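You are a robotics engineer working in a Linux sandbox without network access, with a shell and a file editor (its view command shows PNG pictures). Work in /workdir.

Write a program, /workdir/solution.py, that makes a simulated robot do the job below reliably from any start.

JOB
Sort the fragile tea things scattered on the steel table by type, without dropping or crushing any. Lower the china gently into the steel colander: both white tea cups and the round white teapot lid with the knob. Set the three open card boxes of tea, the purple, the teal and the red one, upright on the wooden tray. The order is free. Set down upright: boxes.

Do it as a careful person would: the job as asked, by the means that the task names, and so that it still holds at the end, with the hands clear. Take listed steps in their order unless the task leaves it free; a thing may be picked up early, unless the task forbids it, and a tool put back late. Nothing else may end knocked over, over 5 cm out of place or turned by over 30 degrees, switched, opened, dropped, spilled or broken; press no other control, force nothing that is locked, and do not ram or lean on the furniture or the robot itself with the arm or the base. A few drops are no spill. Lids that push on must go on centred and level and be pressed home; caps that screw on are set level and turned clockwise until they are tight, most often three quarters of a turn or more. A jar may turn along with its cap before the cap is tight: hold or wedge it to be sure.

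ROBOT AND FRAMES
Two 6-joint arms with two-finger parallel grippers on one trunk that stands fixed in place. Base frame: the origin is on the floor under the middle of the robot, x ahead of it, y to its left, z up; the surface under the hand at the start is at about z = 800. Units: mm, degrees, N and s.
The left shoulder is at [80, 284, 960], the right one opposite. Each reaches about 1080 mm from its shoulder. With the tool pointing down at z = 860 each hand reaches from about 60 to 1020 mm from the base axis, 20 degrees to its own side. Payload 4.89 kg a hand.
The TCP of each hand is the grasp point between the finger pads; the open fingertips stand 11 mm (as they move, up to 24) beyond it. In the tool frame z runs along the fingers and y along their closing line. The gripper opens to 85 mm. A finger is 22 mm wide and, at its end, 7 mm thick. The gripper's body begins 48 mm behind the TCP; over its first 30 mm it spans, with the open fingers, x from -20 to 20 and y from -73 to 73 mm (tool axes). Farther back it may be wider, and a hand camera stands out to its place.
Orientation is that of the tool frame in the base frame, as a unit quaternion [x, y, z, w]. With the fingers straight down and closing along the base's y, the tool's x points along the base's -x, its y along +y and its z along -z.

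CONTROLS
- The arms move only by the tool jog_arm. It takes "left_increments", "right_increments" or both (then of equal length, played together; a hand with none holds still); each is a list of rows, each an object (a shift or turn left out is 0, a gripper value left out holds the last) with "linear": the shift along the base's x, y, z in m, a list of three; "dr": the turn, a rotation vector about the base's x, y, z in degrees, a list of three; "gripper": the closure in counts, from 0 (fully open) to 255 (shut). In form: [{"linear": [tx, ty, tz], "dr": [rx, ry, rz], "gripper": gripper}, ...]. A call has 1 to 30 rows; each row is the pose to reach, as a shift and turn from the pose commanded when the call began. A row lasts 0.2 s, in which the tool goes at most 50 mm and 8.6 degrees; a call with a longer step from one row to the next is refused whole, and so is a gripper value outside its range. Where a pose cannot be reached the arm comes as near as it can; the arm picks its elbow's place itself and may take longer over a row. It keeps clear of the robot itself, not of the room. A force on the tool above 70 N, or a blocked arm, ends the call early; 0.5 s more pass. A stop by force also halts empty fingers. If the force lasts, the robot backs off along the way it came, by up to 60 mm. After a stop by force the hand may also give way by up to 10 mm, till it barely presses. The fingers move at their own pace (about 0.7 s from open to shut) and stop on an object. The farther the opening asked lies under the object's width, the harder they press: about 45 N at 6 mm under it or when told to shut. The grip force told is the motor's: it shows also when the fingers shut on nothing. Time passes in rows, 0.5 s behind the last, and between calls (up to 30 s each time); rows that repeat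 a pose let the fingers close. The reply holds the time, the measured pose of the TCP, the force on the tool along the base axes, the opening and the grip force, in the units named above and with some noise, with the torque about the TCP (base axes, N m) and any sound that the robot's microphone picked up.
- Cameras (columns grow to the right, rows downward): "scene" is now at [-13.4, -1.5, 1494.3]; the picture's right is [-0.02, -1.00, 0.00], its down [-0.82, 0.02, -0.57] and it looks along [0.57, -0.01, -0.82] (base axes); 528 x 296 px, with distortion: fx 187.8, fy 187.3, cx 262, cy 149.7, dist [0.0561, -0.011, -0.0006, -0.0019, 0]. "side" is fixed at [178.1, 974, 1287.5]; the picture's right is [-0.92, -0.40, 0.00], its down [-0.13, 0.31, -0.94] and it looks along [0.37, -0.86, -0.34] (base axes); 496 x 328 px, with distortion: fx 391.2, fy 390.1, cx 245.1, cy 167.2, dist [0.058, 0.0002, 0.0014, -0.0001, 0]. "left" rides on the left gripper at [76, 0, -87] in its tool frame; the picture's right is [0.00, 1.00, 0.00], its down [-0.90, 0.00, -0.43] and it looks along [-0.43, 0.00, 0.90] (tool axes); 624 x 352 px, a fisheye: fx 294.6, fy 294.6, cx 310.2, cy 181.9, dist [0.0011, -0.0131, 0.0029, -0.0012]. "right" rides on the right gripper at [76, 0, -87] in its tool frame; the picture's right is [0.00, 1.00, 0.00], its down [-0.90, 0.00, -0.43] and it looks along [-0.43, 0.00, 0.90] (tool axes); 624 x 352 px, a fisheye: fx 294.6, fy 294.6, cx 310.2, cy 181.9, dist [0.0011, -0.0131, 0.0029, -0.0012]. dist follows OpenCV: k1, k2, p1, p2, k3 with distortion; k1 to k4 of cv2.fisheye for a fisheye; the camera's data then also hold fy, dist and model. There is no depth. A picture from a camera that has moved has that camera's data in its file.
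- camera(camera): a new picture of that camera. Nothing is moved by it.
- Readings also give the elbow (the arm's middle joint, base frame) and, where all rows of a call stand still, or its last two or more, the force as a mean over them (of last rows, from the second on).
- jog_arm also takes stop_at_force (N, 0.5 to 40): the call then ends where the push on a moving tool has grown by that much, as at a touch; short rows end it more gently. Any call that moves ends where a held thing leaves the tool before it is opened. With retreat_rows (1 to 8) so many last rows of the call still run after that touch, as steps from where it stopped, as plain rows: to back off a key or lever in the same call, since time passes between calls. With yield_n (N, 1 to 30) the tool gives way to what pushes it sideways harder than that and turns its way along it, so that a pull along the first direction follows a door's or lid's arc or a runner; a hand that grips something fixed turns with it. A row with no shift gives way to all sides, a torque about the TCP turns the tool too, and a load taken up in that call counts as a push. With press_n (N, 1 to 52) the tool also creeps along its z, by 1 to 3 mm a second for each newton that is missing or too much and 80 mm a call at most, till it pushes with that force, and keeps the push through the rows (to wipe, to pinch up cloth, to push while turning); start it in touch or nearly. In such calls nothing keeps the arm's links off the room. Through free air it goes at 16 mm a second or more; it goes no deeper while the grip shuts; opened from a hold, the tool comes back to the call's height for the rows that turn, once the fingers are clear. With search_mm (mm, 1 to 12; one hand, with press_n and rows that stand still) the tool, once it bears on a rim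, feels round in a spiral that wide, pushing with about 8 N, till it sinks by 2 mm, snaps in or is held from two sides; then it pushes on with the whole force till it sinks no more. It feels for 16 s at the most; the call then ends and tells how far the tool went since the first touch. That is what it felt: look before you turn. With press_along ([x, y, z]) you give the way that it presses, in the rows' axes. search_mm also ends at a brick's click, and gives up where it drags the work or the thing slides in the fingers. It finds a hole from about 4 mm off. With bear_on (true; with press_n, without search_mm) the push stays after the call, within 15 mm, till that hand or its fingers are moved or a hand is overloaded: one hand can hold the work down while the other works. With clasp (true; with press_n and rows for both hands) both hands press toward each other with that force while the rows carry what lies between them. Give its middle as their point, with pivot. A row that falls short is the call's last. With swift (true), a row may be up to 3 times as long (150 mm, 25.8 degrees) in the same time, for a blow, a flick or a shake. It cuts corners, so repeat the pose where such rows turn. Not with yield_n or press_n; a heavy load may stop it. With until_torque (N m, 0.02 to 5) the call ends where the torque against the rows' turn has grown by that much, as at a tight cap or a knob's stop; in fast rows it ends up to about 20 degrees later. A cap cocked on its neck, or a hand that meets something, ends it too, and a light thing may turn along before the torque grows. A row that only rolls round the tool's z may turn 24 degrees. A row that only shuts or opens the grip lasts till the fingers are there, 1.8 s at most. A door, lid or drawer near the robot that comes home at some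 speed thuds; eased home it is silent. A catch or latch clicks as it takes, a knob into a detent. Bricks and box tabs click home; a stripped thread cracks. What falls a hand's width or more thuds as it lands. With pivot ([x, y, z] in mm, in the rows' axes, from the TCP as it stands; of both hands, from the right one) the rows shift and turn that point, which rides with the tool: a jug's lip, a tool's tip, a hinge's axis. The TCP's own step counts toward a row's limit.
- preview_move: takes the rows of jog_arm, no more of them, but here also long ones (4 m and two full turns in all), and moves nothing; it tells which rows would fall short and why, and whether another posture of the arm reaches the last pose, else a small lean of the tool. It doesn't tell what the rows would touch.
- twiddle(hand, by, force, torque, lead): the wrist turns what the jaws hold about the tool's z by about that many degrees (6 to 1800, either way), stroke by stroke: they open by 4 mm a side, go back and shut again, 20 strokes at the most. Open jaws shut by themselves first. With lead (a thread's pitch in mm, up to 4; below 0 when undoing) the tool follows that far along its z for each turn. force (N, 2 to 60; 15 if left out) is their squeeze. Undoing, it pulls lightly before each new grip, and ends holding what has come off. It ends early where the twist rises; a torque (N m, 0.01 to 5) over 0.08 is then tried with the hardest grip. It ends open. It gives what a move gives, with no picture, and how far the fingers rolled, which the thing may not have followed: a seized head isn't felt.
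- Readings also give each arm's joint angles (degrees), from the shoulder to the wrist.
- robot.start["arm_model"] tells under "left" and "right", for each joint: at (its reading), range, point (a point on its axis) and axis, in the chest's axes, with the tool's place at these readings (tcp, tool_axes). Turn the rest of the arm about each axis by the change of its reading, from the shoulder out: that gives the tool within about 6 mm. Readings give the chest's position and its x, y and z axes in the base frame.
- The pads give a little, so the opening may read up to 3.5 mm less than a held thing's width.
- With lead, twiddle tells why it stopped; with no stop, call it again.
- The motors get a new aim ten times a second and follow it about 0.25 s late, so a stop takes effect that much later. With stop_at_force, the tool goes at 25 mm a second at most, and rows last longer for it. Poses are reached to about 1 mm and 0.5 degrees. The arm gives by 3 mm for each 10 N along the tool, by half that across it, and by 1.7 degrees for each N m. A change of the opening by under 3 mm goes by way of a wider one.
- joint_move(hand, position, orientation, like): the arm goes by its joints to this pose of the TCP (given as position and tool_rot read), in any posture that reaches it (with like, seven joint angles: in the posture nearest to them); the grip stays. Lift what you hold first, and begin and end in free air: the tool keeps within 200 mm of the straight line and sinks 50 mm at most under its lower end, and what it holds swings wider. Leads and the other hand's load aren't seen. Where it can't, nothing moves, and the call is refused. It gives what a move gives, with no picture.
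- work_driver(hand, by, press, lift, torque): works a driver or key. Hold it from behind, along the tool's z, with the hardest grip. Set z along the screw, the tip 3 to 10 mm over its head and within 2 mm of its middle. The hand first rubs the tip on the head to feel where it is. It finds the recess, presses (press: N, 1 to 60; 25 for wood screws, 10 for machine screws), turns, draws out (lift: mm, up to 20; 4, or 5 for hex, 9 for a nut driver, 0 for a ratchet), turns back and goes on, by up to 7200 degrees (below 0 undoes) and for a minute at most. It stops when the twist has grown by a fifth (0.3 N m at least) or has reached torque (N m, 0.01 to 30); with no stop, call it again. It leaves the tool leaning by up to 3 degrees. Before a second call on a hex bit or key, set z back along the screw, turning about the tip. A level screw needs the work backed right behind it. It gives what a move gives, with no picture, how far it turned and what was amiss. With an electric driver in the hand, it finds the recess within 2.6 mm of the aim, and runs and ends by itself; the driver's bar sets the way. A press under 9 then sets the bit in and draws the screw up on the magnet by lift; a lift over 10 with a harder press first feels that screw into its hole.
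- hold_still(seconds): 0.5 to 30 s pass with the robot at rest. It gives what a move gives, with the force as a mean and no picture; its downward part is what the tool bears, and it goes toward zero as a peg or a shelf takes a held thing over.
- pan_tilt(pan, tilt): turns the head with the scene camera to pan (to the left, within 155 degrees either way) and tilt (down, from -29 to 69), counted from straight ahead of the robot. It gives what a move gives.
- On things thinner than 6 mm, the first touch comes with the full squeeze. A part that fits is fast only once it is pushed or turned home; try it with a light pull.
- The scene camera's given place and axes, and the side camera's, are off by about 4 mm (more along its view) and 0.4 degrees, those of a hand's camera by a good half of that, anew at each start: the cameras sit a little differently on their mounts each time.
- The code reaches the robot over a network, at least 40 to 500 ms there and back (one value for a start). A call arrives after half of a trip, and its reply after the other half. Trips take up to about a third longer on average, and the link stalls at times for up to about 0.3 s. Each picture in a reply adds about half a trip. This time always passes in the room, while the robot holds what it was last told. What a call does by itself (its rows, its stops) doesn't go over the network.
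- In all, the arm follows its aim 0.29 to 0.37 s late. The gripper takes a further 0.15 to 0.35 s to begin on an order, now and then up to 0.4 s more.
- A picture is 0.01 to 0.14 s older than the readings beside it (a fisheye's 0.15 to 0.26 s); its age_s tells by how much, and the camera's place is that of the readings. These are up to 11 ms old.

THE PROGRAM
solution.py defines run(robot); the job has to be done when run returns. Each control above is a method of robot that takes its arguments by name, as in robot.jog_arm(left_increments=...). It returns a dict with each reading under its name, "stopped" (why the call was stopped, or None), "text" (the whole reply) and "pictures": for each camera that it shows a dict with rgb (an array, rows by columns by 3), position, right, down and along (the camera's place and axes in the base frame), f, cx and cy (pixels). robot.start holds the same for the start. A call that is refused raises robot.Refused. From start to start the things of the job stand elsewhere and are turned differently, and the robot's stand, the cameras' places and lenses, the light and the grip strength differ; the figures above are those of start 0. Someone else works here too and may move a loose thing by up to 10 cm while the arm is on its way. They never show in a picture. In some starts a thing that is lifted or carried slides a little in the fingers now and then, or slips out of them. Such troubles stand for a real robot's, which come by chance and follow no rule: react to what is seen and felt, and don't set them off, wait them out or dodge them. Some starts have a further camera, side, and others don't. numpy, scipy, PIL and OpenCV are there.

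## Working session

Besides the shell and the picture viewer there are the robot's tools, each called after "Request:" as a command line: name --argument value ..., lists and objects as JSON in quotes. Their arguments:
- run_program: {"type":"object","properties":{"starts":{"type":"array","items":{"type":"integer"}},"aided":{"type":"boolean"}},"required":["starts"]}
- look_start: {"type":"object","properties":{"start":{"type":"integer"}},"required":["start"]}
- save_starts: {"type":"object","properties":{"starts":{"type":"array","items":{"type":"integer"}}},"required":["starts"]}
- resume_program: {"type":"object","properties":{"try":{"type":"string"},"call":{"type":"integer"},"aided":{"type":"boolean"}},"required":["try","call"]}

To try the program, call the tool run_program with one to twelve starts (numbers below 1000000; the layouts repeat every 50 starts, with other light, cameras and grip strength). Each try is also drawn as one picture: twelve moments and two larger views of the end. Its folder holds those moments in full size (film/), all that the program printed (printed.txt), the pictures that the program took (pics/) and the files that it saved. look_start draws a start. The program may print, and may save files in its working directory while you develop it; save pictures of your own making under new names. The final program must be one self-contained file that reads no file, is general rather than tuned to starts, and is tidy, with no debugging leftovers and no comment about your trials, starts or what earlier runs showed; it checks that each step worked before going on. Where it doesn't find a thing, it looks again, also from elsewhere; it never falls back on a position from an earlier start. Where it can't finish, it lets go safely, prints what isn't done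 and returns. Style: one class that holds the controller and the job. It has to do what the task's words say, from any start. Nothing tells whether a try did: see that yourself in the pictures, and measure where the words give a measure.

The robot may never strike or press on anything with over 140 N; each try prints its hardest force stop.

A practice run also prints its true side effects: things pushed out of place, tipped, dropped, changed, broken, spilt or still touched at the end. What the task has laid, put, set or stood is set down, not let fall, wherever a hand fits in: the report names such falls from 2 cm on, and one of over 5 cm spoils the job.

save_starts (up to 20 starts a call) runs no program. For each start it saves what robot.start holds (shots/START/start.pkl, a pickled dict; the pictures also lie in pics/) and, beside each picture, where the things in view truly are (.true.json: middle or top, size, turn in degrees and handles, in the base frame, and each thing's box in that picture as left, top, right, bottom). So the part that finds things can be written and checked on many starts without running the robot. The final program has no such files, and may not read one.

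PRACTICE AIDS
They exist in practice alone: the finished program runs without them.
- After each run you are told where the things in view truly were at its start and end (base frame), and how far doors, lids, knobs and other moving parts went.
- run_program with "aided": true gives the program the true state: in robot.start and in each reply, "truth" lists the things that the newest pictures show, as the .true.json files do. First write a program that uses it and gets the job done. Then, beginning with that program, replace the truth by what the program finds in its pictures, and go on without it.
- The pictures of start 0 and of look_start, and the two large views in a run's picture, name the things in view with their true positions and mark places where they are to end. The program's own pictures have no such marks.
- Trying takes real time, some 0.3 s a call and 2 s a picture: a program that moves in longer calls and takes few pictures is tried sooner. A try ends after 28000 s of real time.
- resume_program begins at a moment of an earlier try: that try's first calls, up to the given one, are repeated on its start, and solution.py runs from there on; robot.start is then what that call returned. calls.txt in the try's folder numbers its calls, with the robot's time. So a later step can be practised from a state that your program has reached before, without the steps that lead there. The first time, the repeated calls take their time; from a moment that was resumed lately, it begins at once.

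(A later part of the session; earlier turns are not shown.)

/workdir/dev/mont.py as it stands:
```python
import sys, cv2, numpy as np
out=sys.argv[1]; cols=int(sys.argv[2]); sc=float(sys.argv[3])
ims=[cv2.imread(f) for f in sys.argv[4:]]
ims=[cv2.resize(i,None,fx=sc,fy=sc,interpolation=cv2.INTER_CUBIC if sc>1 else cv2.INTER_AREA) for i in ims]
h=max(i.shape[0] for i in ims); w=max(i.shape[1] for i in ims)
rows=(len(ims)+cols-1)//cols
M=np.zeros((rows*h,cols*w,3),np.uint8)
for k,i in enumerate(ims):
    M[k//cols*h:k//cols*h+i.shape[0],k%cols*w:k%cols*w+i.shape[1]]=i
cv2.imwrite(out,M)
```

View /workdir/view/a.png

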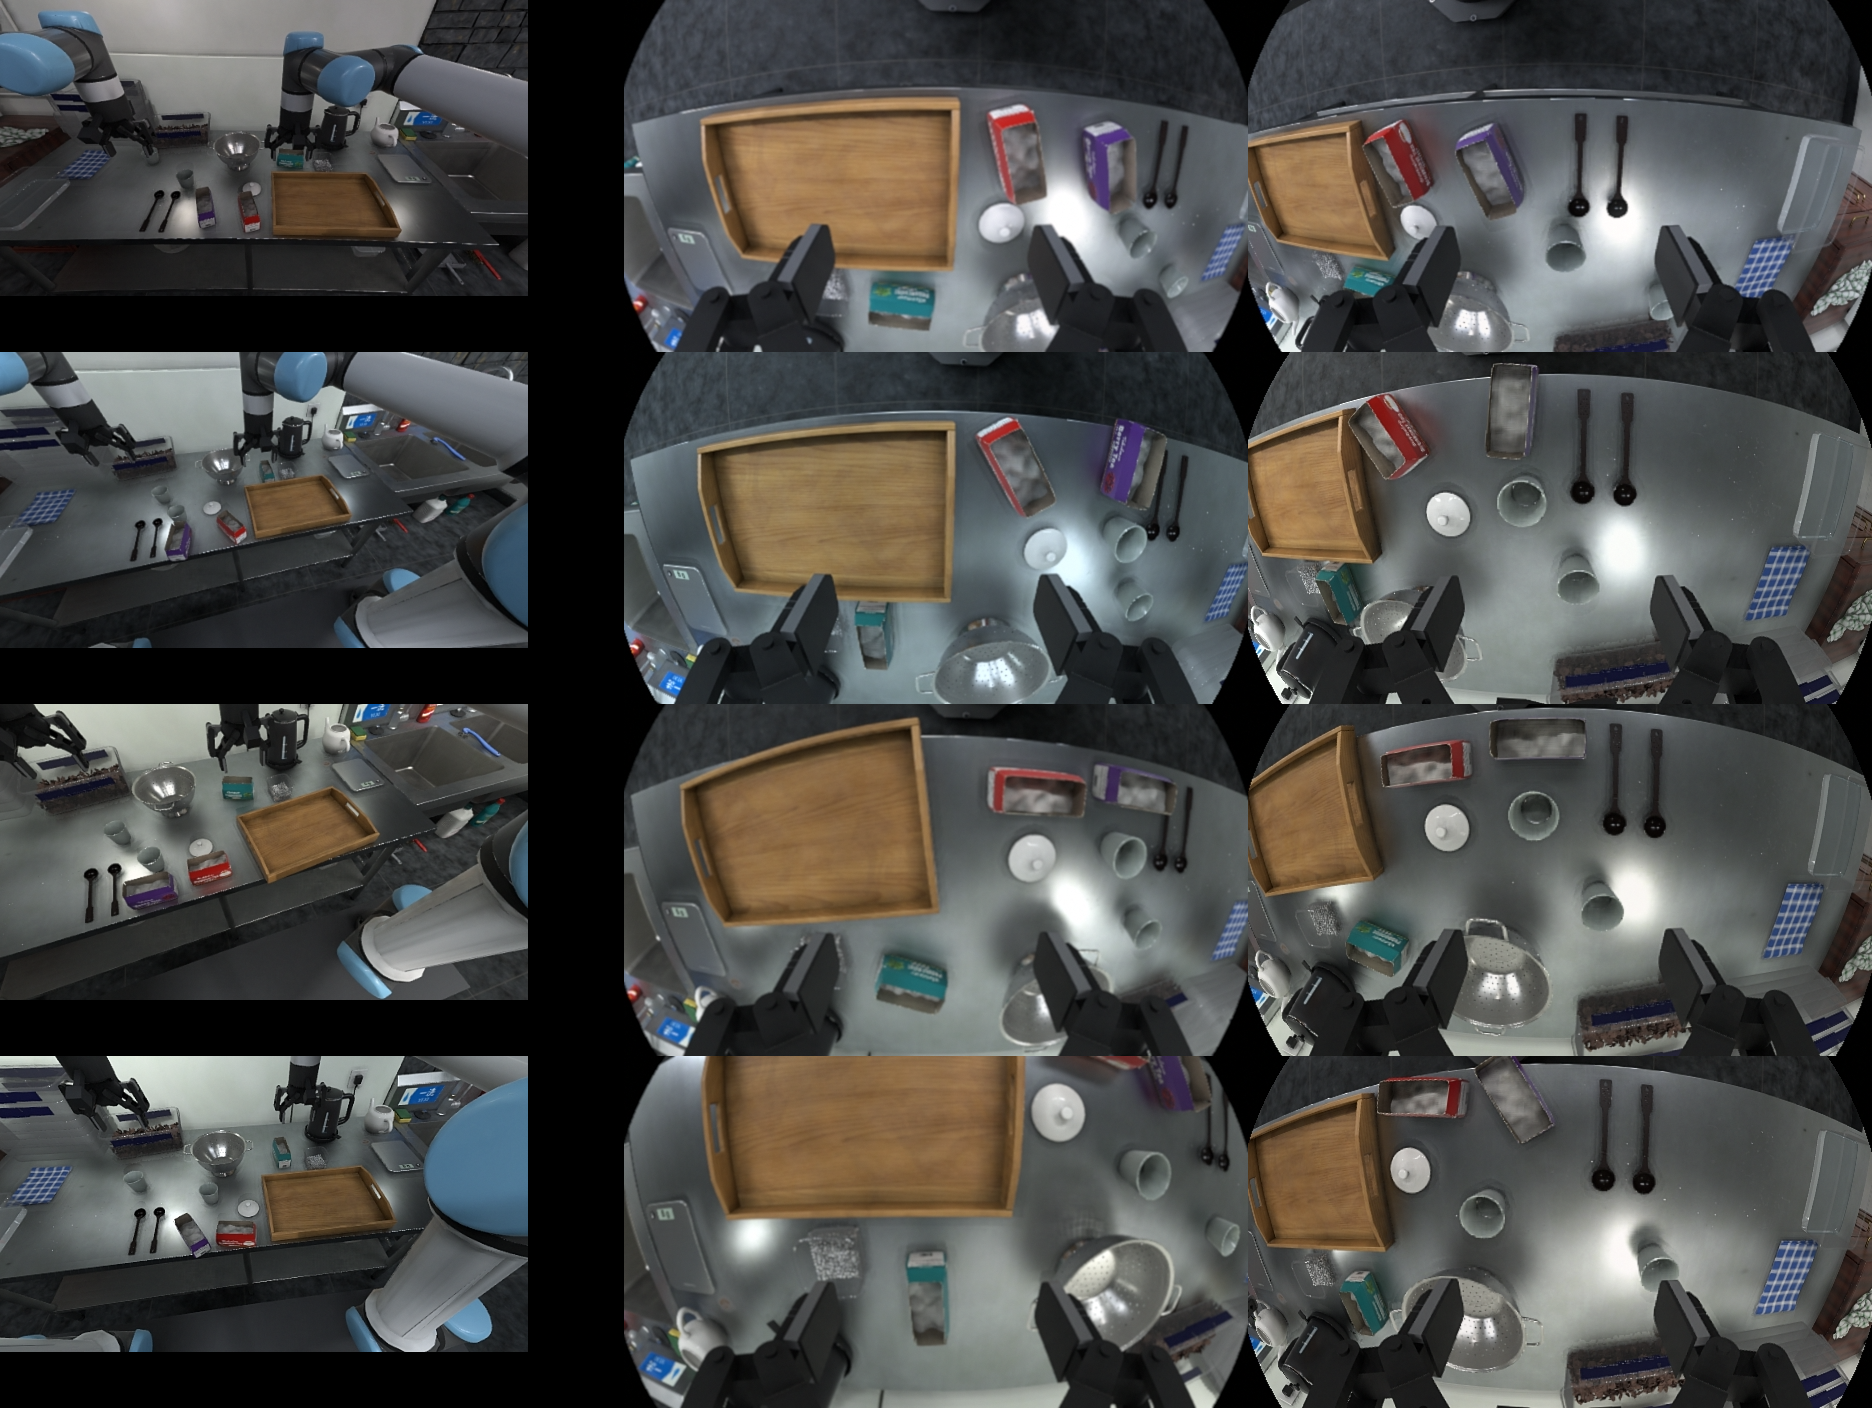

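```bash
cd /workdir; cat > solution.py <<'E'
import numpy as np, pickle, time
from scipy.spatial.transform import Rotation as R
def run(robot):
    st=robot.start
    truth=st['truth']
    print(type(truth), truth)
    last=[st]
    cmd={h:[np.array(st[h+'_position']),R.from_quat(st[h+'_tool_rot'])] for h in('left','right')}
    def move(h,p,yaw=0,g=None,**k):
        p0,r0=cmd[h]; r1=R.from_euler('z',yaw,degrees=True)*R.from_quat([0,1,0,0])
        d=np.array(p)-p0; rv=(r1*r0.inv()).as_rotvec(degrees=True)
        n=int(max(1,np.ceil(np.linalg.norm(d)/45),np.ceil(np.linalg.norm(rv)/8)))
        rows=[dict(linear=list(d*(i+1)/n/1000),dr=list(rv*(i+1)/n)) for i in range(n)]
        if g is not None:
            for r in rows: r['gripper']=g
        t=time.time()
        r=robot.jog_arm(**{h+'_increments':rows},**k)
        print(h,p,yaw,'->',r[h+'_position'],r['time_s'],list(r.get('pictures',{})),round(time.time()-t,1))
        cmd[h]=[np.array(p,float),r1]; last[0]=r
        return r
    things=truth if isinstance(truth,list) else truth['things']
    first=True
    for t in things:
        c=t['centre']
        if t['name'] in('tea cup','teapot lid','colander'):
            for z in (1100,990):
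                r=move('left',[c[0]+(20 if z>1000 else 0),c[1],z])
                if first:
                    print(r['text']); print(r.keys()); first=False
                r=robot.camera(camera='left')
            if t['name']=='colander':
                print(r['text']); print(r.keys())
            move('left',[c[0],c[1],1100])
        if t['name']=='wooden tray':
            move('right',[c[0],c[1],1150]); robot.camera(camera='right')
    move('left',[500,400,1150])
    for t in things:
        c=t['centre']
        if t['name']=='tea box':
            yaw=(t['yaw']+90)%180-90
            move('right',[c[0],c[1],1100],yaw); robot.camera(camera='right')
            move('right',[c[0],c[1],960],yaw); robot.camera(camera='right')
            move('right',[c[0],c[1],1100],yaw)
    r=robot.preview_move(right_increments=[dict(linear=[0.8,0,0])])
    print(r)
    for g in (20,40,60,80,100,150,200,230,255,0):
        r=move('right',cmd['right'][0],yaw,g=g); print(g,r['right_finger_gap'],r['right_gripper_force'])
E
```

```text
(no output)
```

Request:
run_program --starts '[0]' --aided true

```text
start 0: the program ran to its end; ended at 75 s after 49 calls; force stops 0; side effects: none; picture: runs/002_start0/film.png
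truly, at the start (base frame, mm): tea box middle [413.0, 208.0, 839.0], turned 98.0 degrees; wooden tray middle [520.0, -320.0, 831.0], turned -90.0 degrees; tea box middle [821.0, -169.0, 839.0], turned -167.0 degrees; tea box middle [453.0, 0.0, 839.0], turned -105.0 degrees; tea cup middle [655.0, 525.0, 835.0], turned -146.0 degrees; colander middle [790.0, 80.0, 862.0], turned -90.0 degrees; tea cup middle [554.0, 232.0, 835.0], turned 40.0 degrees; teapot lid middle [576.0, 49.0, 820.0], turned 103.0 degrees; measuring spoon middle [469.0, 328.0, 803.0], turned 0.0 degrees; measuring spoon middle [472.0, 399.0, 803.0], turned 0.0 degrees
truly, at the end (base frame, mm): tea box middle [413.0, 208.0, 839.0], turned 98.0 degrees; wooden tray middle [520.0, -320.0, 831.0], turned -90.0 degrees; tea box middle [821.0, -169.0, 839.0], turned -167.0 degrees; tea box middle [453.0, 0.0, 839.0], turned -105.0 degrees; tea cup middle [655.0, 525.0, 835.0], turned -146.0 degrees; colander middle [790.0, 80.0, 862.0], turned -90.0 degrees; tea cup middle [554.0, 232.0, 835.0], turned 40.0 degrees; teapot lid middle [576.0, 49.0, 820.0], turned 103.0 degrees; measuring spoon middle [472.0, 399.0, 803.0], turned 0.0 degrees; measuring spoon middle [469.0, 328.0, 803.0], turned 0.0 degrees
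truly, parts that move: front handle of the herb box turns from 0 (shut) to 95 (open) degrees: 0 at the start, 0 to 0 on the way, 0 at the end; front handle of the second large storage box turns from 0 (shut) to 95 (open) degrees: 0 at the start, 0 to 0 on the way, 0 at the end; front handle of the first large storage box turns from 0 (shut) to 95 (open) degrees: 0 at the start, 0 to 0 on the way, 0 at the end; kettle lid turns from 0 (shut) to 82 (open) degrees: -0 at the start, -0 to -0 on the way, -0 at the end; kettle switch turns from 0 (shut) to 14 (open) degrees: 0 at the start, 0 to 0 on the way, 0 at the end
s end (1 is at the shoulder); short by 473.0 mm and 0.0 degrees; no clear posture reaches the last pose from here)', 'truth': [{'name': 'tea box', 'centre': [413.0, 208.0, 839.0], 'size': [140.0, 66.0, 78.0], 'yaw': 98.0, 'tilt': 0, 'foot_top_z': [800.0, 878.0]}, {'name': 'wooden tray', 'centre': [520.0, -320.0, 831.0], 'size': [460.0, 310.0, 62.0], 'yaw': -90.0, 'tilt': 0, 'foot_top_z': [800.0, 862.0], 'handles': [[520.0, -95.0, 856.0], [520.0, -544.0, 856.0]]}, {'name': 'tea box', 'centre': [821.0, -169.0, 839.0], 'size': [140.0, 66.0, 78.0], 'yaw': -167.0, 'tilt': 0, 'foot_top_z': [800.0, 878.0]}, {'name': 'tea box', 'centre': [453.0, 0.0, 839.0], 'size': [140.0, 66.0, 78.0], 'yaw': -105.0, 'tilt': 0, 'foot_top_z': [800.0, 878.0]}, {'name': 'tea cup', 'centre': [655.0, 525.0, 835.0], 'size': [75.0, 75.0, 69.0], 'yaw': -146.0, 'tilt': 0, 'foot_top_z': [800.0, 869.0]}, {'name': 'colander', 'centre': [790.0, 80.0, 862.0], 'size': [300.0, 236.0, 125.0], 'yaw': -90.0, 'tilt': 0, 'foot_top_z': [800.0, 925.0], 'handles': [[790.0, -67.0, 921.0], [790.0, 227.0, 921.0]]}, {'name': 'tea cup', 'centre': [554.0, 232.0, 835.0], 'size': [75.0, 75.0, 69.0], 'yaw': 40.0,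 'tilt': 0, 'foot_top_z': [800.0, 869.0]}, {'name': 'teapot lid', 'centre': [576.0, 49.0, 820.0], 'size': [86.0, 86.0, 40.0], 'yaw': 103.0, 'tilt': 0, 'foot_top_z': [800.0, 840.0], 'handles': [[576.0, 49.0, 836.0]]}, {'name': 'measuring spoon', 'centre': [472.0, 399.0, 803.0], 'size': [190.0, 39.0, 22.0], 'yaw': 0.0, 'tilt': 6, 'foot_top_z': [782.0, 824.0]}, {'name': 'measuring spoon', 'centre': [469.0, 328.0, 803.0], 'size': [190.0, 39.0, 22.0], 'yaw': 0.0, 'tilt': 6, 'foot_top_z': [782.0, 824.0]}], 'pictures': {}}
right [ 453.    0. 1100.] 75.0 -> [452.9, -0.7, 1099.4] 60.0 [] 2.0
20 78.2 0.0
right [ 453.    0. 1100.] 75.0 -> [452.9, -0.7, 1099.4] 61.6 [] 2.0
40 71.9 0.0
right [ 453.    0. 1100.] 75.0 -> [452.9, -0.7, 1099.4] 63.0 [] 1.4
60 65.6 0.0
right [ 453.    0. 1100.] 75.0 -> [452.9, -0.7, 1099.4] 64.7 [] 1.4
80 58.3 0.0
right [ 453.    0. 1100.] 75.0 -> [452.9, -0.7, 1099.4] 66.3 [] 1.7
100 51.6 0.0
right [ 453.    0. 1100.] 75.0 -> [452.9, -0.7, 1099.4] 67.9 [] 2.3
150 35.6 0.0
right [ 453.    0. 1100.] 75.0 -> [452.9, -0.7, 1099.4] 69.8 [] 1.8
200 18.3 0.1
right [ 453.    0. 1100.] 75.0 -> [452.9, -0.7, 1099.4] 71.4 [] 1.6
230 8.6 0.1
right [ 453.    0. 1100.] 75.0 -> [452.9, -0.7, 1099.4] 73.0 [] 1.7
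255 0.0 35.7
right [ 453.    0. 1100.] 75.0 -> [452.9, -0.7, 1099.4] 75.2 [] 3.1
0 85.1 0.1
```

```bash
cd /workdir; ls runs/002_start0 runs/002_start0/pics runs/002_start0/film; cut -c1-400 runs/002_start0/printed.txt | head -90; head -c 1500 runs/002_start0/calls.txt
```

```text
runs/002_start0:
calls.txt
film
film.png
pics
printed.txt
solution.py

runs/002_start0/film:
00_0s.png
01_6s.png
02_13s.png
03_19s.png
04_26s.png
05_33s.png
06_45s.png
07_53s.png
08_60s.png
09_66s.png
10_73s.png
11_75s.png

runs/002_start0/pics:
000_left.json
000_left.png
000_right.json
000_right.png
000_scene.json
000_scene.png
000_side.json
000_side.png
002_right.json
002_right.png
004_left.json
004_left.png
007_left.json
007_left.png
011_left.json
011_left.png
013_left.json
013_left.png
017_left.json
017_left.png
019_left.json
019_left.png
023_left.json
023_left.png
025_left.json
025_left.png
030_right.json
030_right.png
033_right.json
033_right.png
037_right.json
037_right.png
039_right.json
039_right.png
043_right.json
043_right.png
045_right.json
045_right.png
<class 'list'> [{'name': 'tea box', 'centre': [413.0, 208.0, 839.0], 'size': [140.0, 66.0, 78.0], 'yaw': 98.0, 'tilt': 0, 'foot_top_z': [800.0, 878.0]}, {'name': 'wooden tray', 'centre': [520.0, -320.0, 831.0], 'size': [460.0, 310.0, 62.0], 'yaw': -90.0, 'tilt': 0, 'foot_top_z': [800.0, 862.0], 'handles': [[520.0, -95.0, 856.0], [520.0, -544.0, 856.0]]}, {'name': 'tea box', 'centre': [821.0, -169.
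right [520.0, -320.0, 1150] 0 -> [522.4, -317.6, 1151.5] 2.1 [] 2.2
left [675.0, 525.0, 1100] 0 -> [673.9, 525.4, 1097.9] 4.9 [] 2.2
time_s: 4.9
left_position: [673.9, 525.4, 1097.9]
left_tool_rot: [0.0, 1.0, -0.001, -0.001]
left_force: [0.3, 0.0, 0.4]
left_moment: [-0.03, -0.03, 0.0]
left_finger_gap: 85.5
left_gripper_force: 0.1
left_joint angles: [-22.2, 16.1, 0.0, 78.0, 94.0, 89.9, -22.2]
left_elbow: [169.3, 458.3, 1370.3]
right_position: [522.3, -317.2, 1151.5]
right_tool_rot: [0.0, 1.0, 0.0, 0.001]
right_force: [-0.3, 0.2, 0.0]
right_moment: [-0.02, 0.02, 0.01]
right_finger_gap: 85.3
right_gripper_force: 0.0
right_joint angles: [-3.9, -5.1, 0.0, 93.6, 88.6, 90.0, -3.9]
right_elbow: [23.1, -408.9, 1382.8]
left joints allow a turn about the tool's z of: [150.0, -190.0]
chest position: [0.1, -0.2, 960.0]
chest axes: [[1.0, 0.0, 0.0001], [0.0, 1.0, 0.0001], [-0.0001, -0.0001, 1.0]]
head pan, tilt: [-1.2, 55.2]
dict_keys(['stopped', 'text', 'time_s', 'left_position', 'left_tool_rot', 'left_force', 'left_moment', 'left_finger_gap', 'left_gripper_force', 'left_joint angles', 'left_elbow', 'right_position', 'right_tool_rot', 'right_force', 'right_moment', 'right_finger_gap', 'right_gripper_force', 'right_joint angles', 'right_elbow', "left joints allow a turn about the tool's z of", 'chest position', 'chest
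left [655.0, 525.0, 990] 0 -> [652.4, 524.4, 988.8] 7.1 [] 1.6
left [655.0, 525.0, 1100] 0 -> [653.9, 522.8, 1102.6] 9.3 [] 1.4
left [810.0, 80.0, 1100] 0 -> [807.9, 76.9, 1095.8] 12.7 [] 2.9
left [790.0, 80.0, 990] 0 -> [790.6, 78.7, 985.9] 14.9 [] 1.4
taken
dict_keys(['stopped', 'text', 'taken', 'truth', 'pictures'])
left [790.0, 80.0, 1100] 0 -> [790.3, 81.0, 1097.2] 17.1 [] 1.3
left [574.0, 232.0, 1100] 0 -> [574.2, 232.8, 1098.0] 19.3 [] 1.6
left [554.0, 232.0, 990] 0 -> [556.1, 230.1, 991.4] 21.5 [] 1.3
left [554.0, 232.0, 1100] 0 -> [554.7, 232.0, 1101.6] 23.7 [] 1.5
left [596.0, 49.0, 1100] 0 -> [596.3, 49.7, 1103.9] 25.7 [] 1.7
left [576.0, 49.0, 990] 0 -> [578.6, 47.5, 993.7] 28.0 [] 1.6
left [576.0, 49.0, 1100] 0 -> [576.7, 50.7, 1099.5] 30.3 [] 1.7
left [500, 400, 1150] 0 -> [500.2, 402.0, 1149.4] 33.1 [] 2.8
right [413.0, 208.0, 1100] -82.0 -> [412.8, 210.8, 1099.3] 36.7 [] 3.9
right [413.0, 208.0, 960] -82.0 -> [413.6, 209.4, 958.8] 39.1 [] 1.9
right [413.0, 208.0, 1100] -82.0 -> [415.8, 211.8, 1099.6] 41.5 [] 1.6
right [821.0, -169.0, 1100] 13.0 -> [823.0, -170.2, 1099.1] 45.1 [] 3.0
right [821.0, -169.0, 960] 13.0 -> [820.6, -169.0, 960.3] 47.5 [] 1.8
right [821.0, -169.0, 1100] 13.0 -> [820.0, -168.2, 1101.4] 50.0 [] 1.8
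right [453.0, 0.0, 1100] 75.0 -> [454.0, 0.0, 1099.9] 52.8 [] 2.4
right [453.0, 0.0, 960] 75.0 -> [454.3, -1.2, 960.7] 55.2 [] 1.7
right [453.0, 0.0, 1100] 75.0 -> [452.8, -0.6, 1099.3] 57.6 [] 1.5
{'stopped': None, 'text': 'right hand would fall short: row 1 (row 1: joint 3 at its end (1 is at the shoulder); short by 473.0 mm and 0.0 degrees; no clear posture reaches the last pose from here)', 'right hand would fall short': 'row 1 (row 1: joint 3 at its end (1 is at the shoulder); short by 473.0 mm and 0.0 degrees; no clear posture reaches the last pose from here)', 'truth': [{'name': 'tea 
right [ 453.    0. 1100.] 75.0 -> [452.9, -0.7, 1099.4] 60.0 [] 2.0
20 78.2 0.0
right [ 453.    0. 1100.] 75.0 -> [452.9, -0.7, 1099.4] 61.6 [] 2.0
40 71.9 0.0
right [ 453.    0. 1100.] 75.0 -> [452.9, -0.7, 1099.4] 63.0 [] 1.4
60 65.6 0.0
right [ 453.    0. 1100.] 75.0 -> [452.9, -0.7, 1099.4] 64.7 [] 1.4
80 58.3 0.0
right [ 453.    0. 1100.] 75.0 -> [452.9, -0.7, 1099.4] 66.3 [] 1.7
100 51.6 0.0
right [ 453.    0. 1100.] 75.0 -> [452.9, -0.7, 1099.4] 67.9 [] 2.3
150 35.6 0.0
right [ 453.    0. 1100.] 75.0 -> [452.9, -0.7, 1099.4] 69.8 [] 1.8
200 18.3 0.1
right [ 453.    0. 1100.] 75.0 -> [452.9, -0.7, 1099.4] 71.4 [] 1.6
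230 8.6 0.1
right [ 453.    0. 1100.] 75.0 -> [452.9, -0.7, 1099.4] 73.0 [] 1.7
255 0.0 35.7
right [ 453.    0. 1100.] 75.0 -> [452.9, -0.7, 1099.4] 75.2 [] 3.1
0 85.1 0.1
1 2.1 s jog_arm
2 2.4 s camera
3 4.9 s jog_arm
4 5.3 s camera
5 7.1 s jog_arm
6 7.5 s camera
7 9.3 s jog_arm
8 12.7 s jog_arm
9 13.1 s camera
10 14.9 s jog_arm
11 15.3 s camera
12 17.1 s jog_arm
13 19.3 s jog_arm
14 19.7 s camera
15 21.5 s jog_arm
16 21.9 s camera
17 23.7 s jog_arm
18 25.7 s jog_arm
19 26.2 s camera
20 28.0 s jog_arm
21 28.4 s camera
22 30.3 s jog_arm
23 33.1 s jog_arm
24 36.7 s jog_arm
25 37.1 s camera
26 39.1 s jog_arm
27 39.5 s camera
28 41.5 s jog_arm
29 45.1 s jog_arm
30 45.5 s camera
31 47.5 s jog_arm
32 47.9 s camera
33 50.0 s jog_arm
34 52.8 s jog_arm
35 53.2 s camera
36 55.2 s jog_arm
37 55.6 s camera
38 57.6 s jog_arm
39 58.0 s preview_move
40 60.0 s jog_arm
41 61.6 s jog_arm
42 63.0 s jog_arm
43 64.7 s jog_arm
44 66.3 s jog_arm
45 67.9 s jog_arm
46 69.8 s jog_arm
47 71.4 s jog_arm
48 73.0 s jog_arm
49 75.2 s jog_arm
```

```bash
cd /workdir; P=runs/002_start0/pics; python3 dev/mont.py view/a.png 3 1 $P/{002_right,004_left,007_left,011_left,013_left,017_left,019_left,023_left,025_left,030_right,033_right,037_right,039_right,043_right,045_right}.png
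```

```text
(no output)
```

View /workdir/view/a.png

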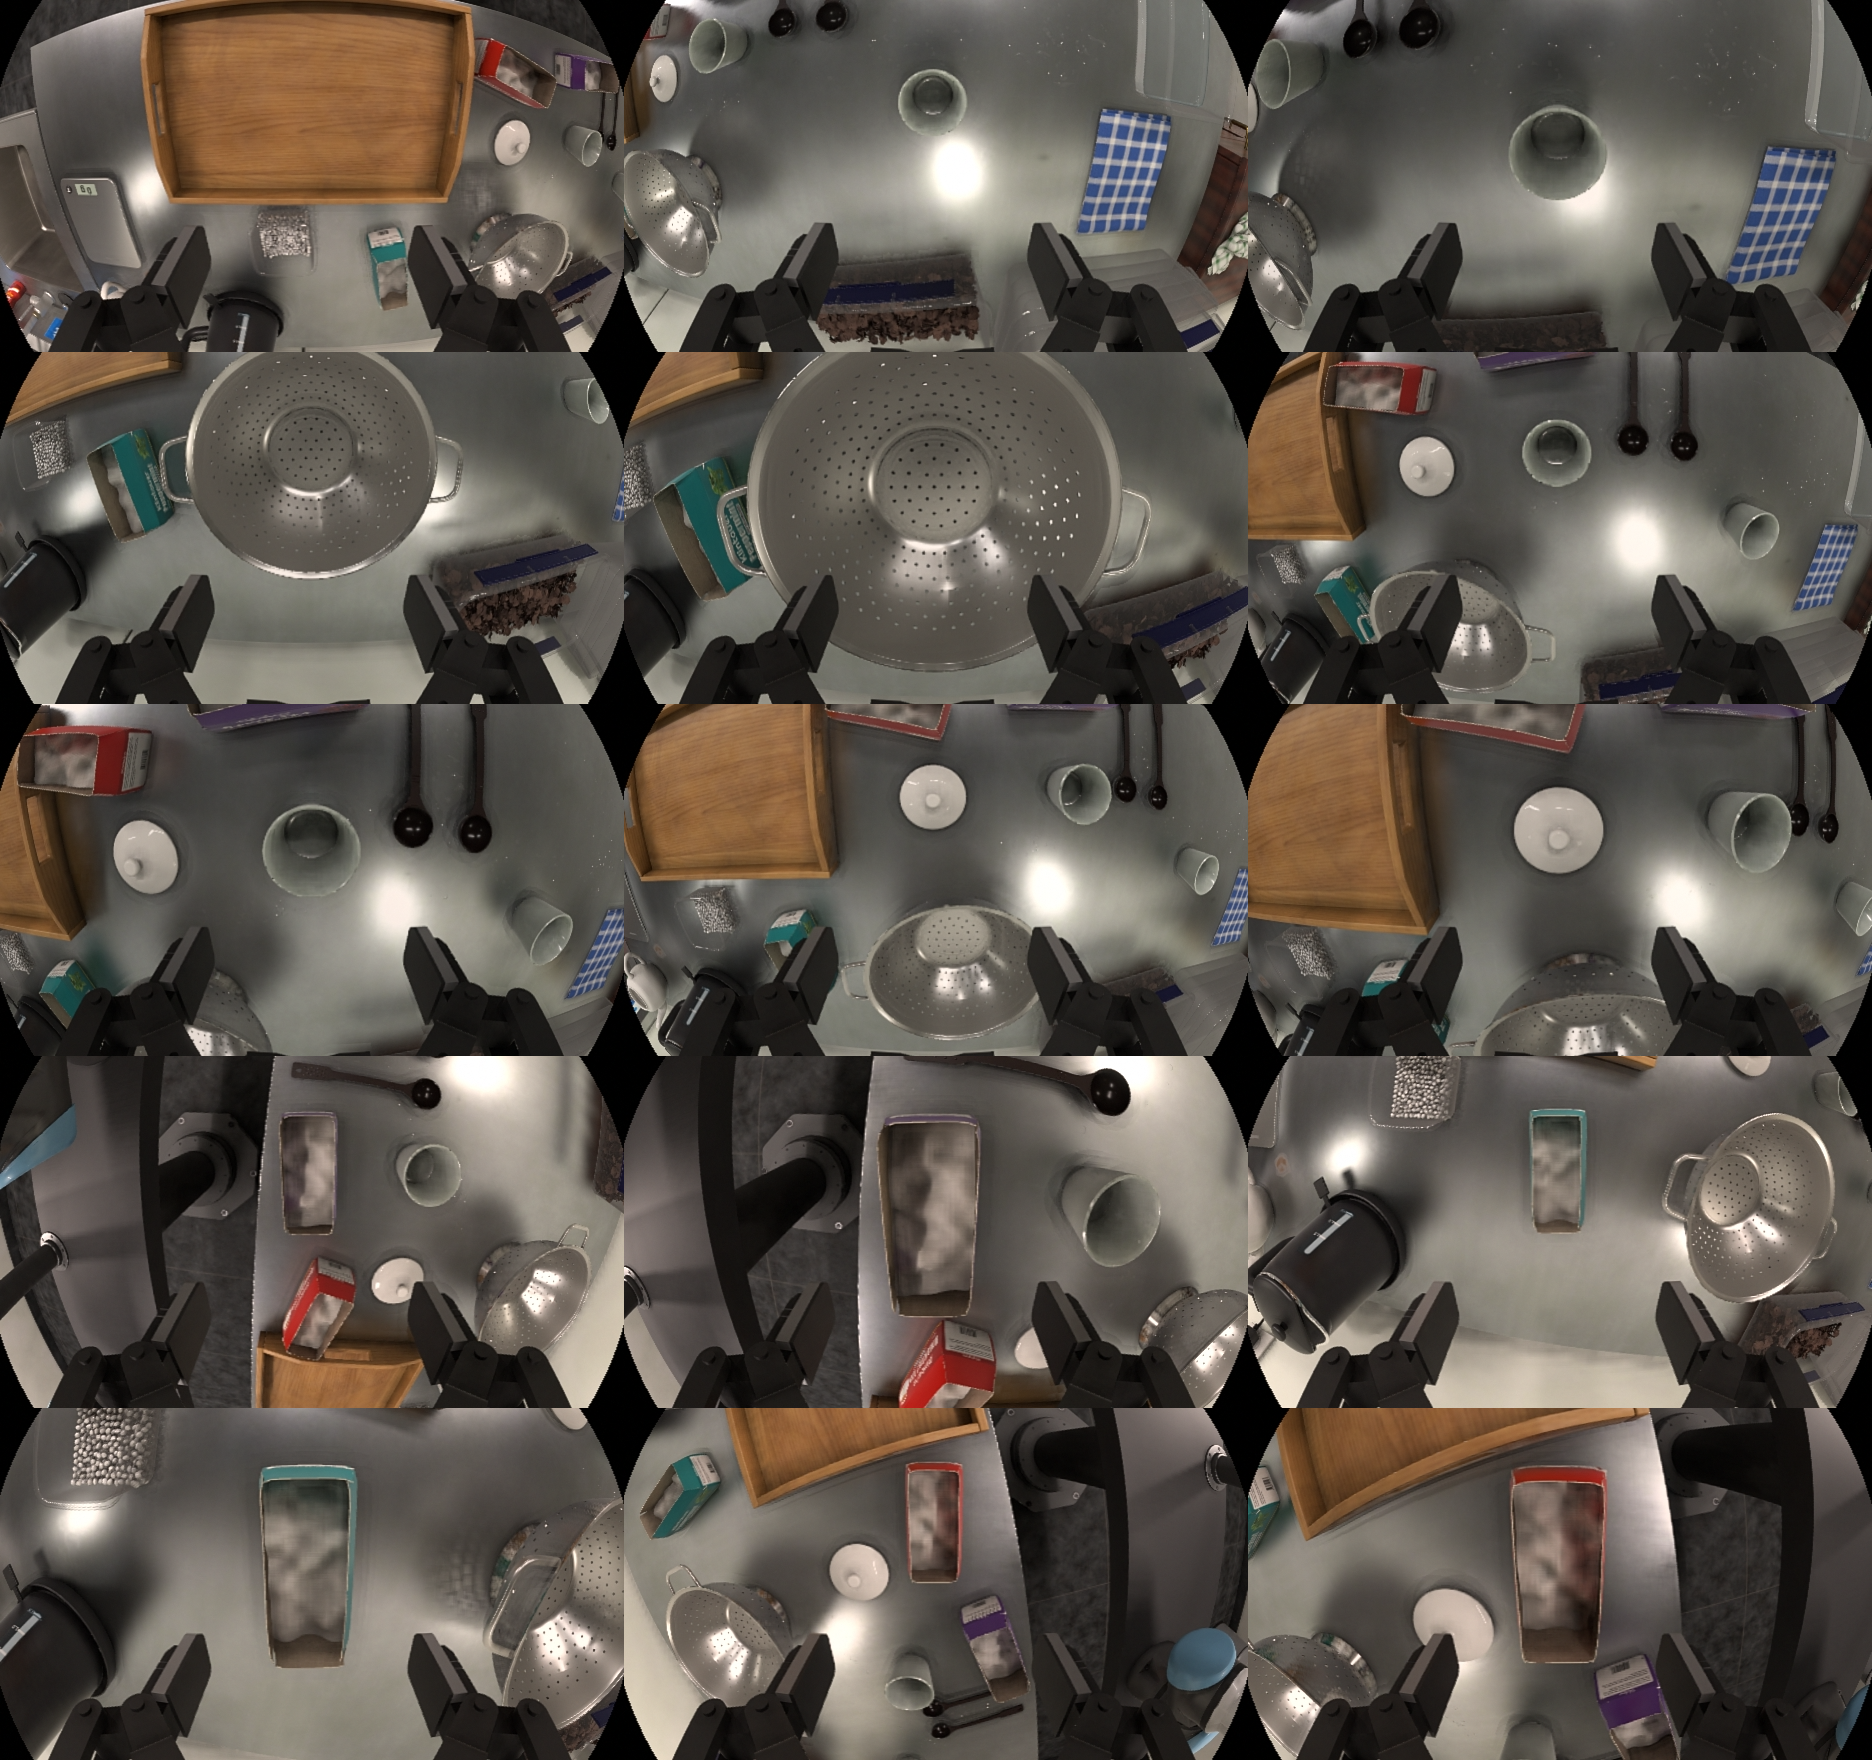

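View /workdir/runs/002_start0/film.png

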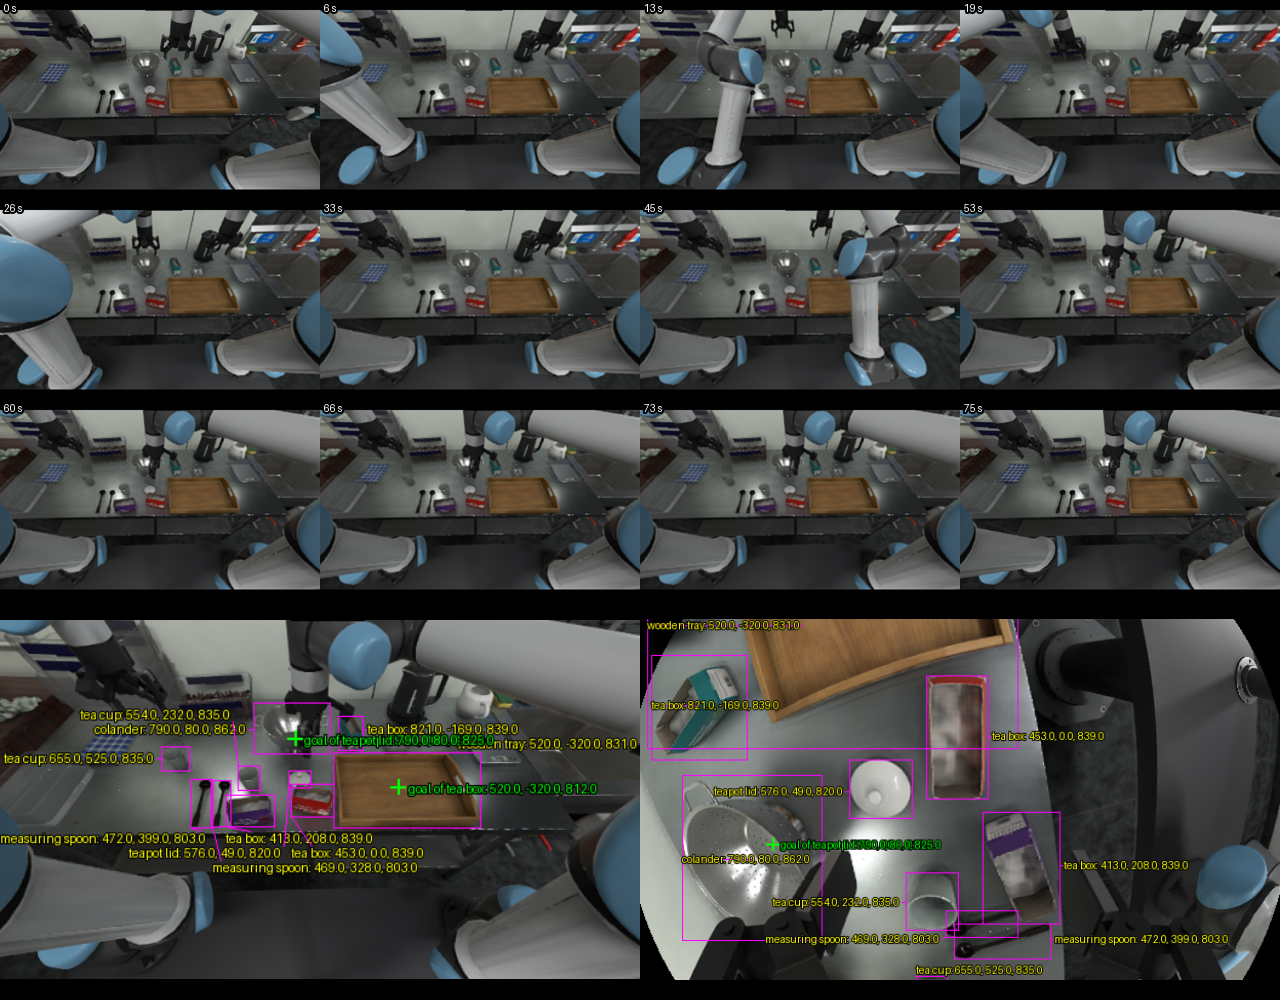

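```bash
cd /workdir; cat > dev/base.py <<'E'
import numpy as np, pickle, time
from scipy.spatial.transform import Rotation as R
DOWN=R.from_quat([0,1,0,0])
def ori(yaw=0,pitch=0,roll=0):
    return R.from_euler('z',yaw,degrees=True)*R.from_euler('y',pitch,degrees=True)*R.from_euler('x',roll,degrees=True)*DOWN
class B:
    def __init__(s,robot):
        s.r=robot; s.last=robot.start; s.truth=robot.start.get('truth',[])
        s.cmd={}
        for h in('left','right'): s.sync(h)
    def sync(s,h):
        s.cmd[h]=[np.array(s.last[h+'_position'],float),R.from_quat(s.last[h+'_tool_rot'])]
    def note(s,r):
        if 'left_position' in r: s.last=r
        if r.get('truth'): s.truth=r['truth']
        return r
    def say(s,h,tag=''):
        r=s.last
        extra={k:v for k,v in r.items() if not(k.startswith('left') or k.startswith('right') or k in('text','truth','pictures','time_s','chest position','chest axes','head pan, tilt','stopped'))}
        print(tag,'t',r['time_s'],h,r[h+'_position'],'F',r[h+'_force'],'M',r[h+'_moment'],'gap',r[h+'_finger_gap'],'grip',r[h+'_gripper_force'],r['stopped'],extra)
    def move(s,h,p,rot=None,g=None,step=40,ease=True,hold=0,**k):
        p0,r0=s.cmd[h]; r1=rot if rot is not None else r0
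        d=np.array(p,float)-p0; rv=(r1*r0.inv()).as_rotvec(degrees=True)
        n=max(np.linalg.norm(d)/step,np.linalg.norm(rv)/7.5)
        n=int(np.ceil(n*1.5+1)) if ease else int(np.ceil(n))
        n=max(n,1)
        u=np.arange(1,n+1)/n
        if ease: u=u*u*(3-2*u)
        u=list(u)+[1]*hold
        u0=0
        for i in range(0,len(u),30):
            rows=[dict(linear=list(d*(a-u0)/1000),dr=list(rv*(a-u0))) for a in u[i:i+30]]
            u0=u[i:i+30][-1]
            if g is not None:
                for r in rows: r['gripper']=int(g)
            r=s.note(s.r.jog_arm(**{h+'_increments':rows},**k))
            if r['stopped']:
                s.say(h,'STOP'); s.still(0.5); s.sync(h); return r
        s.cmd[h]=[np.array(p,float),r1]
        return r
    def grip(s,h,g,n=1):
        return s.note(s.r.jog_arm(**{h+'_increments':[dict(gripper=int(g))]*n}))
    def still(s,t): return s.note(s.r.hold_still(seconds=t))
    def cam(s,h): return s.note(s.r.camera(camera=h))['pictures'][h]
    def things(s,name): return [t for t in s.truth if t['name']==name]
def counts(gap): return int(round((85.2-gap)/85.2*255))
E
cat dev/base.py > solution.py; cat >> solution.py <<'E'
def run(robot):
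    b=B(robot); T=robot.start['truth']
    th=lambda n:[t for t in T if t['name']==n]
    c=np.array(th('colander')[0]['centre'])
    h='left'
    b.move('right',[500,-350,1150])
    b.move(h,[c[0],c[1],1000],g=255)
    b.say(h)
    # table touch
    for r,z0 in((0,880),(20,880),(35,880),(42,880),(48,885),(55,890),(62,900),(70,910),(78,920),(86,930),(94,950)):
        b.move(h,[c[0],c[1]+r,z0]); b.still(0.5); b.say(h,'before')
        res=b.move(h,[c[0],c[1]+r,z0-60],step=2.5,ease=False,stop_at_force=1.5); b.say(h,f'r {r}')
        if r==0: print(res['text'])
        b.move(h,b.cmd[h][0]+[0,0,30])
    b.move(h,[c[0],c[1],1000])
    b.move(h,[680,330,1000]); b.move(h,[680,330,850]); b.move(h,[680,330,800],step=2.5,ease=False,stop_at_force=1.5); b.say(h,'table')
    b.move(h,[680,330,1000],g=0)
    cup=np.array(th('tea cup')[0]['centre'])
    b.move(h,[cup[0],cup[1],950]); b.move(h,[cup[0],cup[1],855]); b.say(h,'at cup'); b.cam(h)
    for gap in (76,73,70,67,64):
        b.grip(h,counts(gap)); b.say(h,f'cup {gap}'); b.still(0.5); b.say(h,'  ')
    b.cam(h)
    b.grip(h,counts(70))
    b.still(1); b.say(h,'  ')
    b.move(h,[cup[0],cup[1],900]); b.still(1); b.say(h,'lifted'); b.cam(h);  b.cam('side'); print([t for t in b.truth if t['name']=='tea cup'])
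    b.move(h,[cup[0],cup[1],840],step=2.5,ease=False,stop_at_force=2); b.say(h,'down')
    b.grip(h,0); b.say(h,'open'); b.move(h,[cup[0],cup[1],1000])
    lid=np.array(th('teapot lid')[0]['centre'])
    b.move(h,[lid[0],lid[1],1000],g=counts(50)); 
    b.move(h,[lid[0],lid[1],900],ori(0,0)); b.cam(h)
    b.move(h,[lid[0],lid[1],848]);b.say(h,'at lid'); b.cam(h)
    for gap in (22,19,16,13):
        b.grip(h,counts(gap)); b.say(h,f'lid {gap}')
    b.still(1); b.say(h,'  ')
    b.move(h,[lid[0],lid[1],900]); b.still(1); b.say(h,'lifted'); b.cam(h); b.cam('side'); print([t for t in b.truth if t['name']=='teapot lid'])
    b.move('right',[lid[0],lid[1]-230,930],ori(90,-50)); b.cam('right')
    b.move('right',[500,-350,1150],ori())
    b.move(h,[lid[0],lid[1],835],step=2.5,ease=False,stop_at_force=2); b.say(h,'down')
    b.grip(h,counts(50)); b.say(h,'open'); b.move(h,[lid[0],lid[1],1100]); b.move(h,[500,400,1150])
    h='right'
    t=th('tea box')[2]; p=np.array(t['centre']); yaw=(t['yaw']+90)%180-90
    b.move(h,[p[0],p[1],1000],ori(yaw)); b.move(h,[p[0],p[1],850]); b.cam(h)
    for gap in (68,65,62,59):
        b.grip(h,counts(gap)); b.say(h,f'box {gap}'); b.still(0.5); b.say(h,'  ')
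    b.cam(h)
    b.move(h,[p[0],p[1],900]); b.still(1); b.say(h,'lifted'); b.cam(h)
    b.move(h,[p[0],p[1],835],step=2.5,ease=False,stop_at_force=2); b.say(h,'down')
    b.grip(h,0); b.say(h,'open'); b.move(h,[p[0],p[1],1100]); b.cam(h)
E
```

```text
(no output)
```

Request:
run_program --starts '[0]' --aided true

```text
start 0: the program ran to its end; ended at 257 s after 129 calls; force stops 0; side effects: none; picture: runs/003_start0/film.png
truly, at the start (base frame, mm): tea box middle [413.0, 208.0, 839.0], turned 98.0 degrees; wooden tray middle [520.0, -320.0, 831.0], turned -90.0 degrees; tea box middle [821.0, -169.0, 839.0], turned -167.0 degrees; tea box middle [453.0, 0.0, 839.0], turned -105.0 degrees; tea cup middle [655.0, 525.0, 835.0], turned -146.0 degrees; colander middle [790.0, 80.0, 862.0], turned -90.0 degrees; tea cup middle [554.0, 232.0, 835.0], turned 40.0 degrees; teapot lid middle [576.0, 49.0, 820.0], turned 103.0 degrees; measuring spoon middle [469.0, 328.0, 803.0], turned 0.0 degrees; measuring spoon middle [472.0, 399.0, 803.0], turned 0.0 degrees
truly, at the end (base frame, mm): tea box middle [413.0, 208.0, 839.0], turned 98.0 degrees; wooden tray middle [520.0, -320.0, 831.0], turned -90.0 degrees; tea box middle [821.0, -169.0, 839.0], turned -167.0 degrees; tea box middle [453.0, 3.0, 839.0], turned -105.0 degrees; tea cup middle [656.0, 526.0, 835.0], turned -146.0 degrees; colander middle [790.0, 84.0, 862.0], turned -90.0 degrees; tea cup middle [554.0, 232.0, 835.0], turned 40.0 degrees; teapot lid middle [575.0, 48.0, 820.0], turned 103.0 degrees; measuring spoon middle [472.0, 399.0, 803.0], turned 0.0 degrees; measuring spoon middle [469.0, 328.0, 803.0], turned 0.0 degrees
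truly, parts that move: front handle of the herb box turns from 0 (shut) to 95 (open) degrees: 0 at the start, 0 to 0 on the way, 0 at the end; front handle of the first large storage box turns from 0 (shut) to 95 (open) degrees: 0 at the start, 0 to 0 on the way, 0 at the end; front handle of the second large storage box turns from 0 (shut) to 95 (open) degrees: 0 at the start, 0 to 0 on the way, 0 at the end
8.3] F [0.8, 0.0, -1.2] M [0.03, 0.02, 0.01] gap 19.0 grip 34.1 None {}
[{'name': 'teapot lid', 'centre': [577.0, 49.0, 871.0], 'size': [86.0, 86.0, 40.0], 'yaw': 103.0, 'tilt': 0, 'foot_top_z': [851.0, 891.0], 'handles': [[577.0, 49.0, 887.0]]}]
STOP t 208.3 left [575.5, 47.8, 847.0] F [0.1, 0.0, -0.5] M [-0.01, 0.02, 0.01] gap 19.0 grip 35.0 stopped in row 23 (left hand): the force on the tool changed by as much as was asked; the commanded pose now lies on the row's line, as far along as the tool got {'stopped in row 23 (left hand)': "the force on the tool changed by as much as was asked; the commanded pose now lies on the row's line, as far along as the tool got"}
down t 209.7 left [574.7, 47.8, 847.3] F [-1.1, 0.5, -0.1] M [0.01, -0.01, 0.04] gap 19.0 grip 34.9 None {}
open t 211.6 left [574.8, 47.8, 847.3] F [0.2, -0.4, -0.3] M [0.02, 0.02, 0.02] gap 50.0 grip 0.0 None {}
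box 68 t 227.8 right [453.2, -2.8, 848.7] F [-0.2, 0.4, 0.3] M [0.0, 0.03, 0.02] gap 68.7 grip 0.2 None {}
   t 229.1 right [453.2, -2.7, 848.7] F [0.8, 0.2, -0.4] M [0.01, 0.0, 0.03] gap 68.7 grip 0.1 None {}
box 65 t 231.0 right [453.0, -2.7, 848.8] F [-0.3, -0.5, -1.1] M [0.01, 0.0, 0.02] gap 66.0 grip 2.3 None {}
   t 232.3 right [453.2, -2.7, 848.7] F [0.0, 0.4, 0.3] M [0.04, 0.04, 0.0] gap 65.7 grip 2.1 None {}
box 62 t 234.6 right [453.2, -2.7, 848.9] F [-0.5, 0.9, 1.4] M [-0.26, 0.01, -0.03] gap 64.6 grip 17.0 None {}
   t 236.0 right [453.2, -2.7, 848.9] F [-0.2, -1.1, -0.9] M [-0.03, -0.02, -0.02] gap 64.6 grip 16.3 None {}
box 59 t 238.2 right [453.2, -2.4, 849.3] F [-0.6, -0.5, 0.1] M [0.07, -0.05, 0.0] gap 63.8 grip 25.9 None {}
   t 239.7 right [453.2, -2.4, 849.3] F [-0.1, 0.9, 1.3] M [0.21, -0.13, 0.06] gap 63.8 grip 25.9 None {}
lifted t 243.7 right [454.3, -2.2, 898.4] F [0.5, 0.8, -1.6] M [0.01, 0.0, 0.01] gap 63.8 grip 25.9 None {}
STOP t 249.8 right [453.5, 0.5, 849.3] F [0.2, 1.2, 0.0] M [0.21, -0.05, -0.04] gap 63.8 grip 25.7 stopped in row 23 (right hand): the force on the tool changed by as much as was asked; the commanded pose now lies on the row's line, as far along as the tool got {'stopped in row 23 (right hand)': "the force on the tool changed by as much as was asked; the commanded pose now lies on the row's line, as far along as the tool got"}
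down t 251.2 right [452.6, 0.6, 849.2] F [-0.1, 0.5, -1.7] M [-0.01, -0.02, 0.02] gap 63.8 grip 26.1 None {}
open t 252.8 right [452.6, 0.5, 849.3] F [0.2, 0.6, 0.7] M [-0.01, 0.0, 0.01] gap 85.4 grip 0.1 None {}
```

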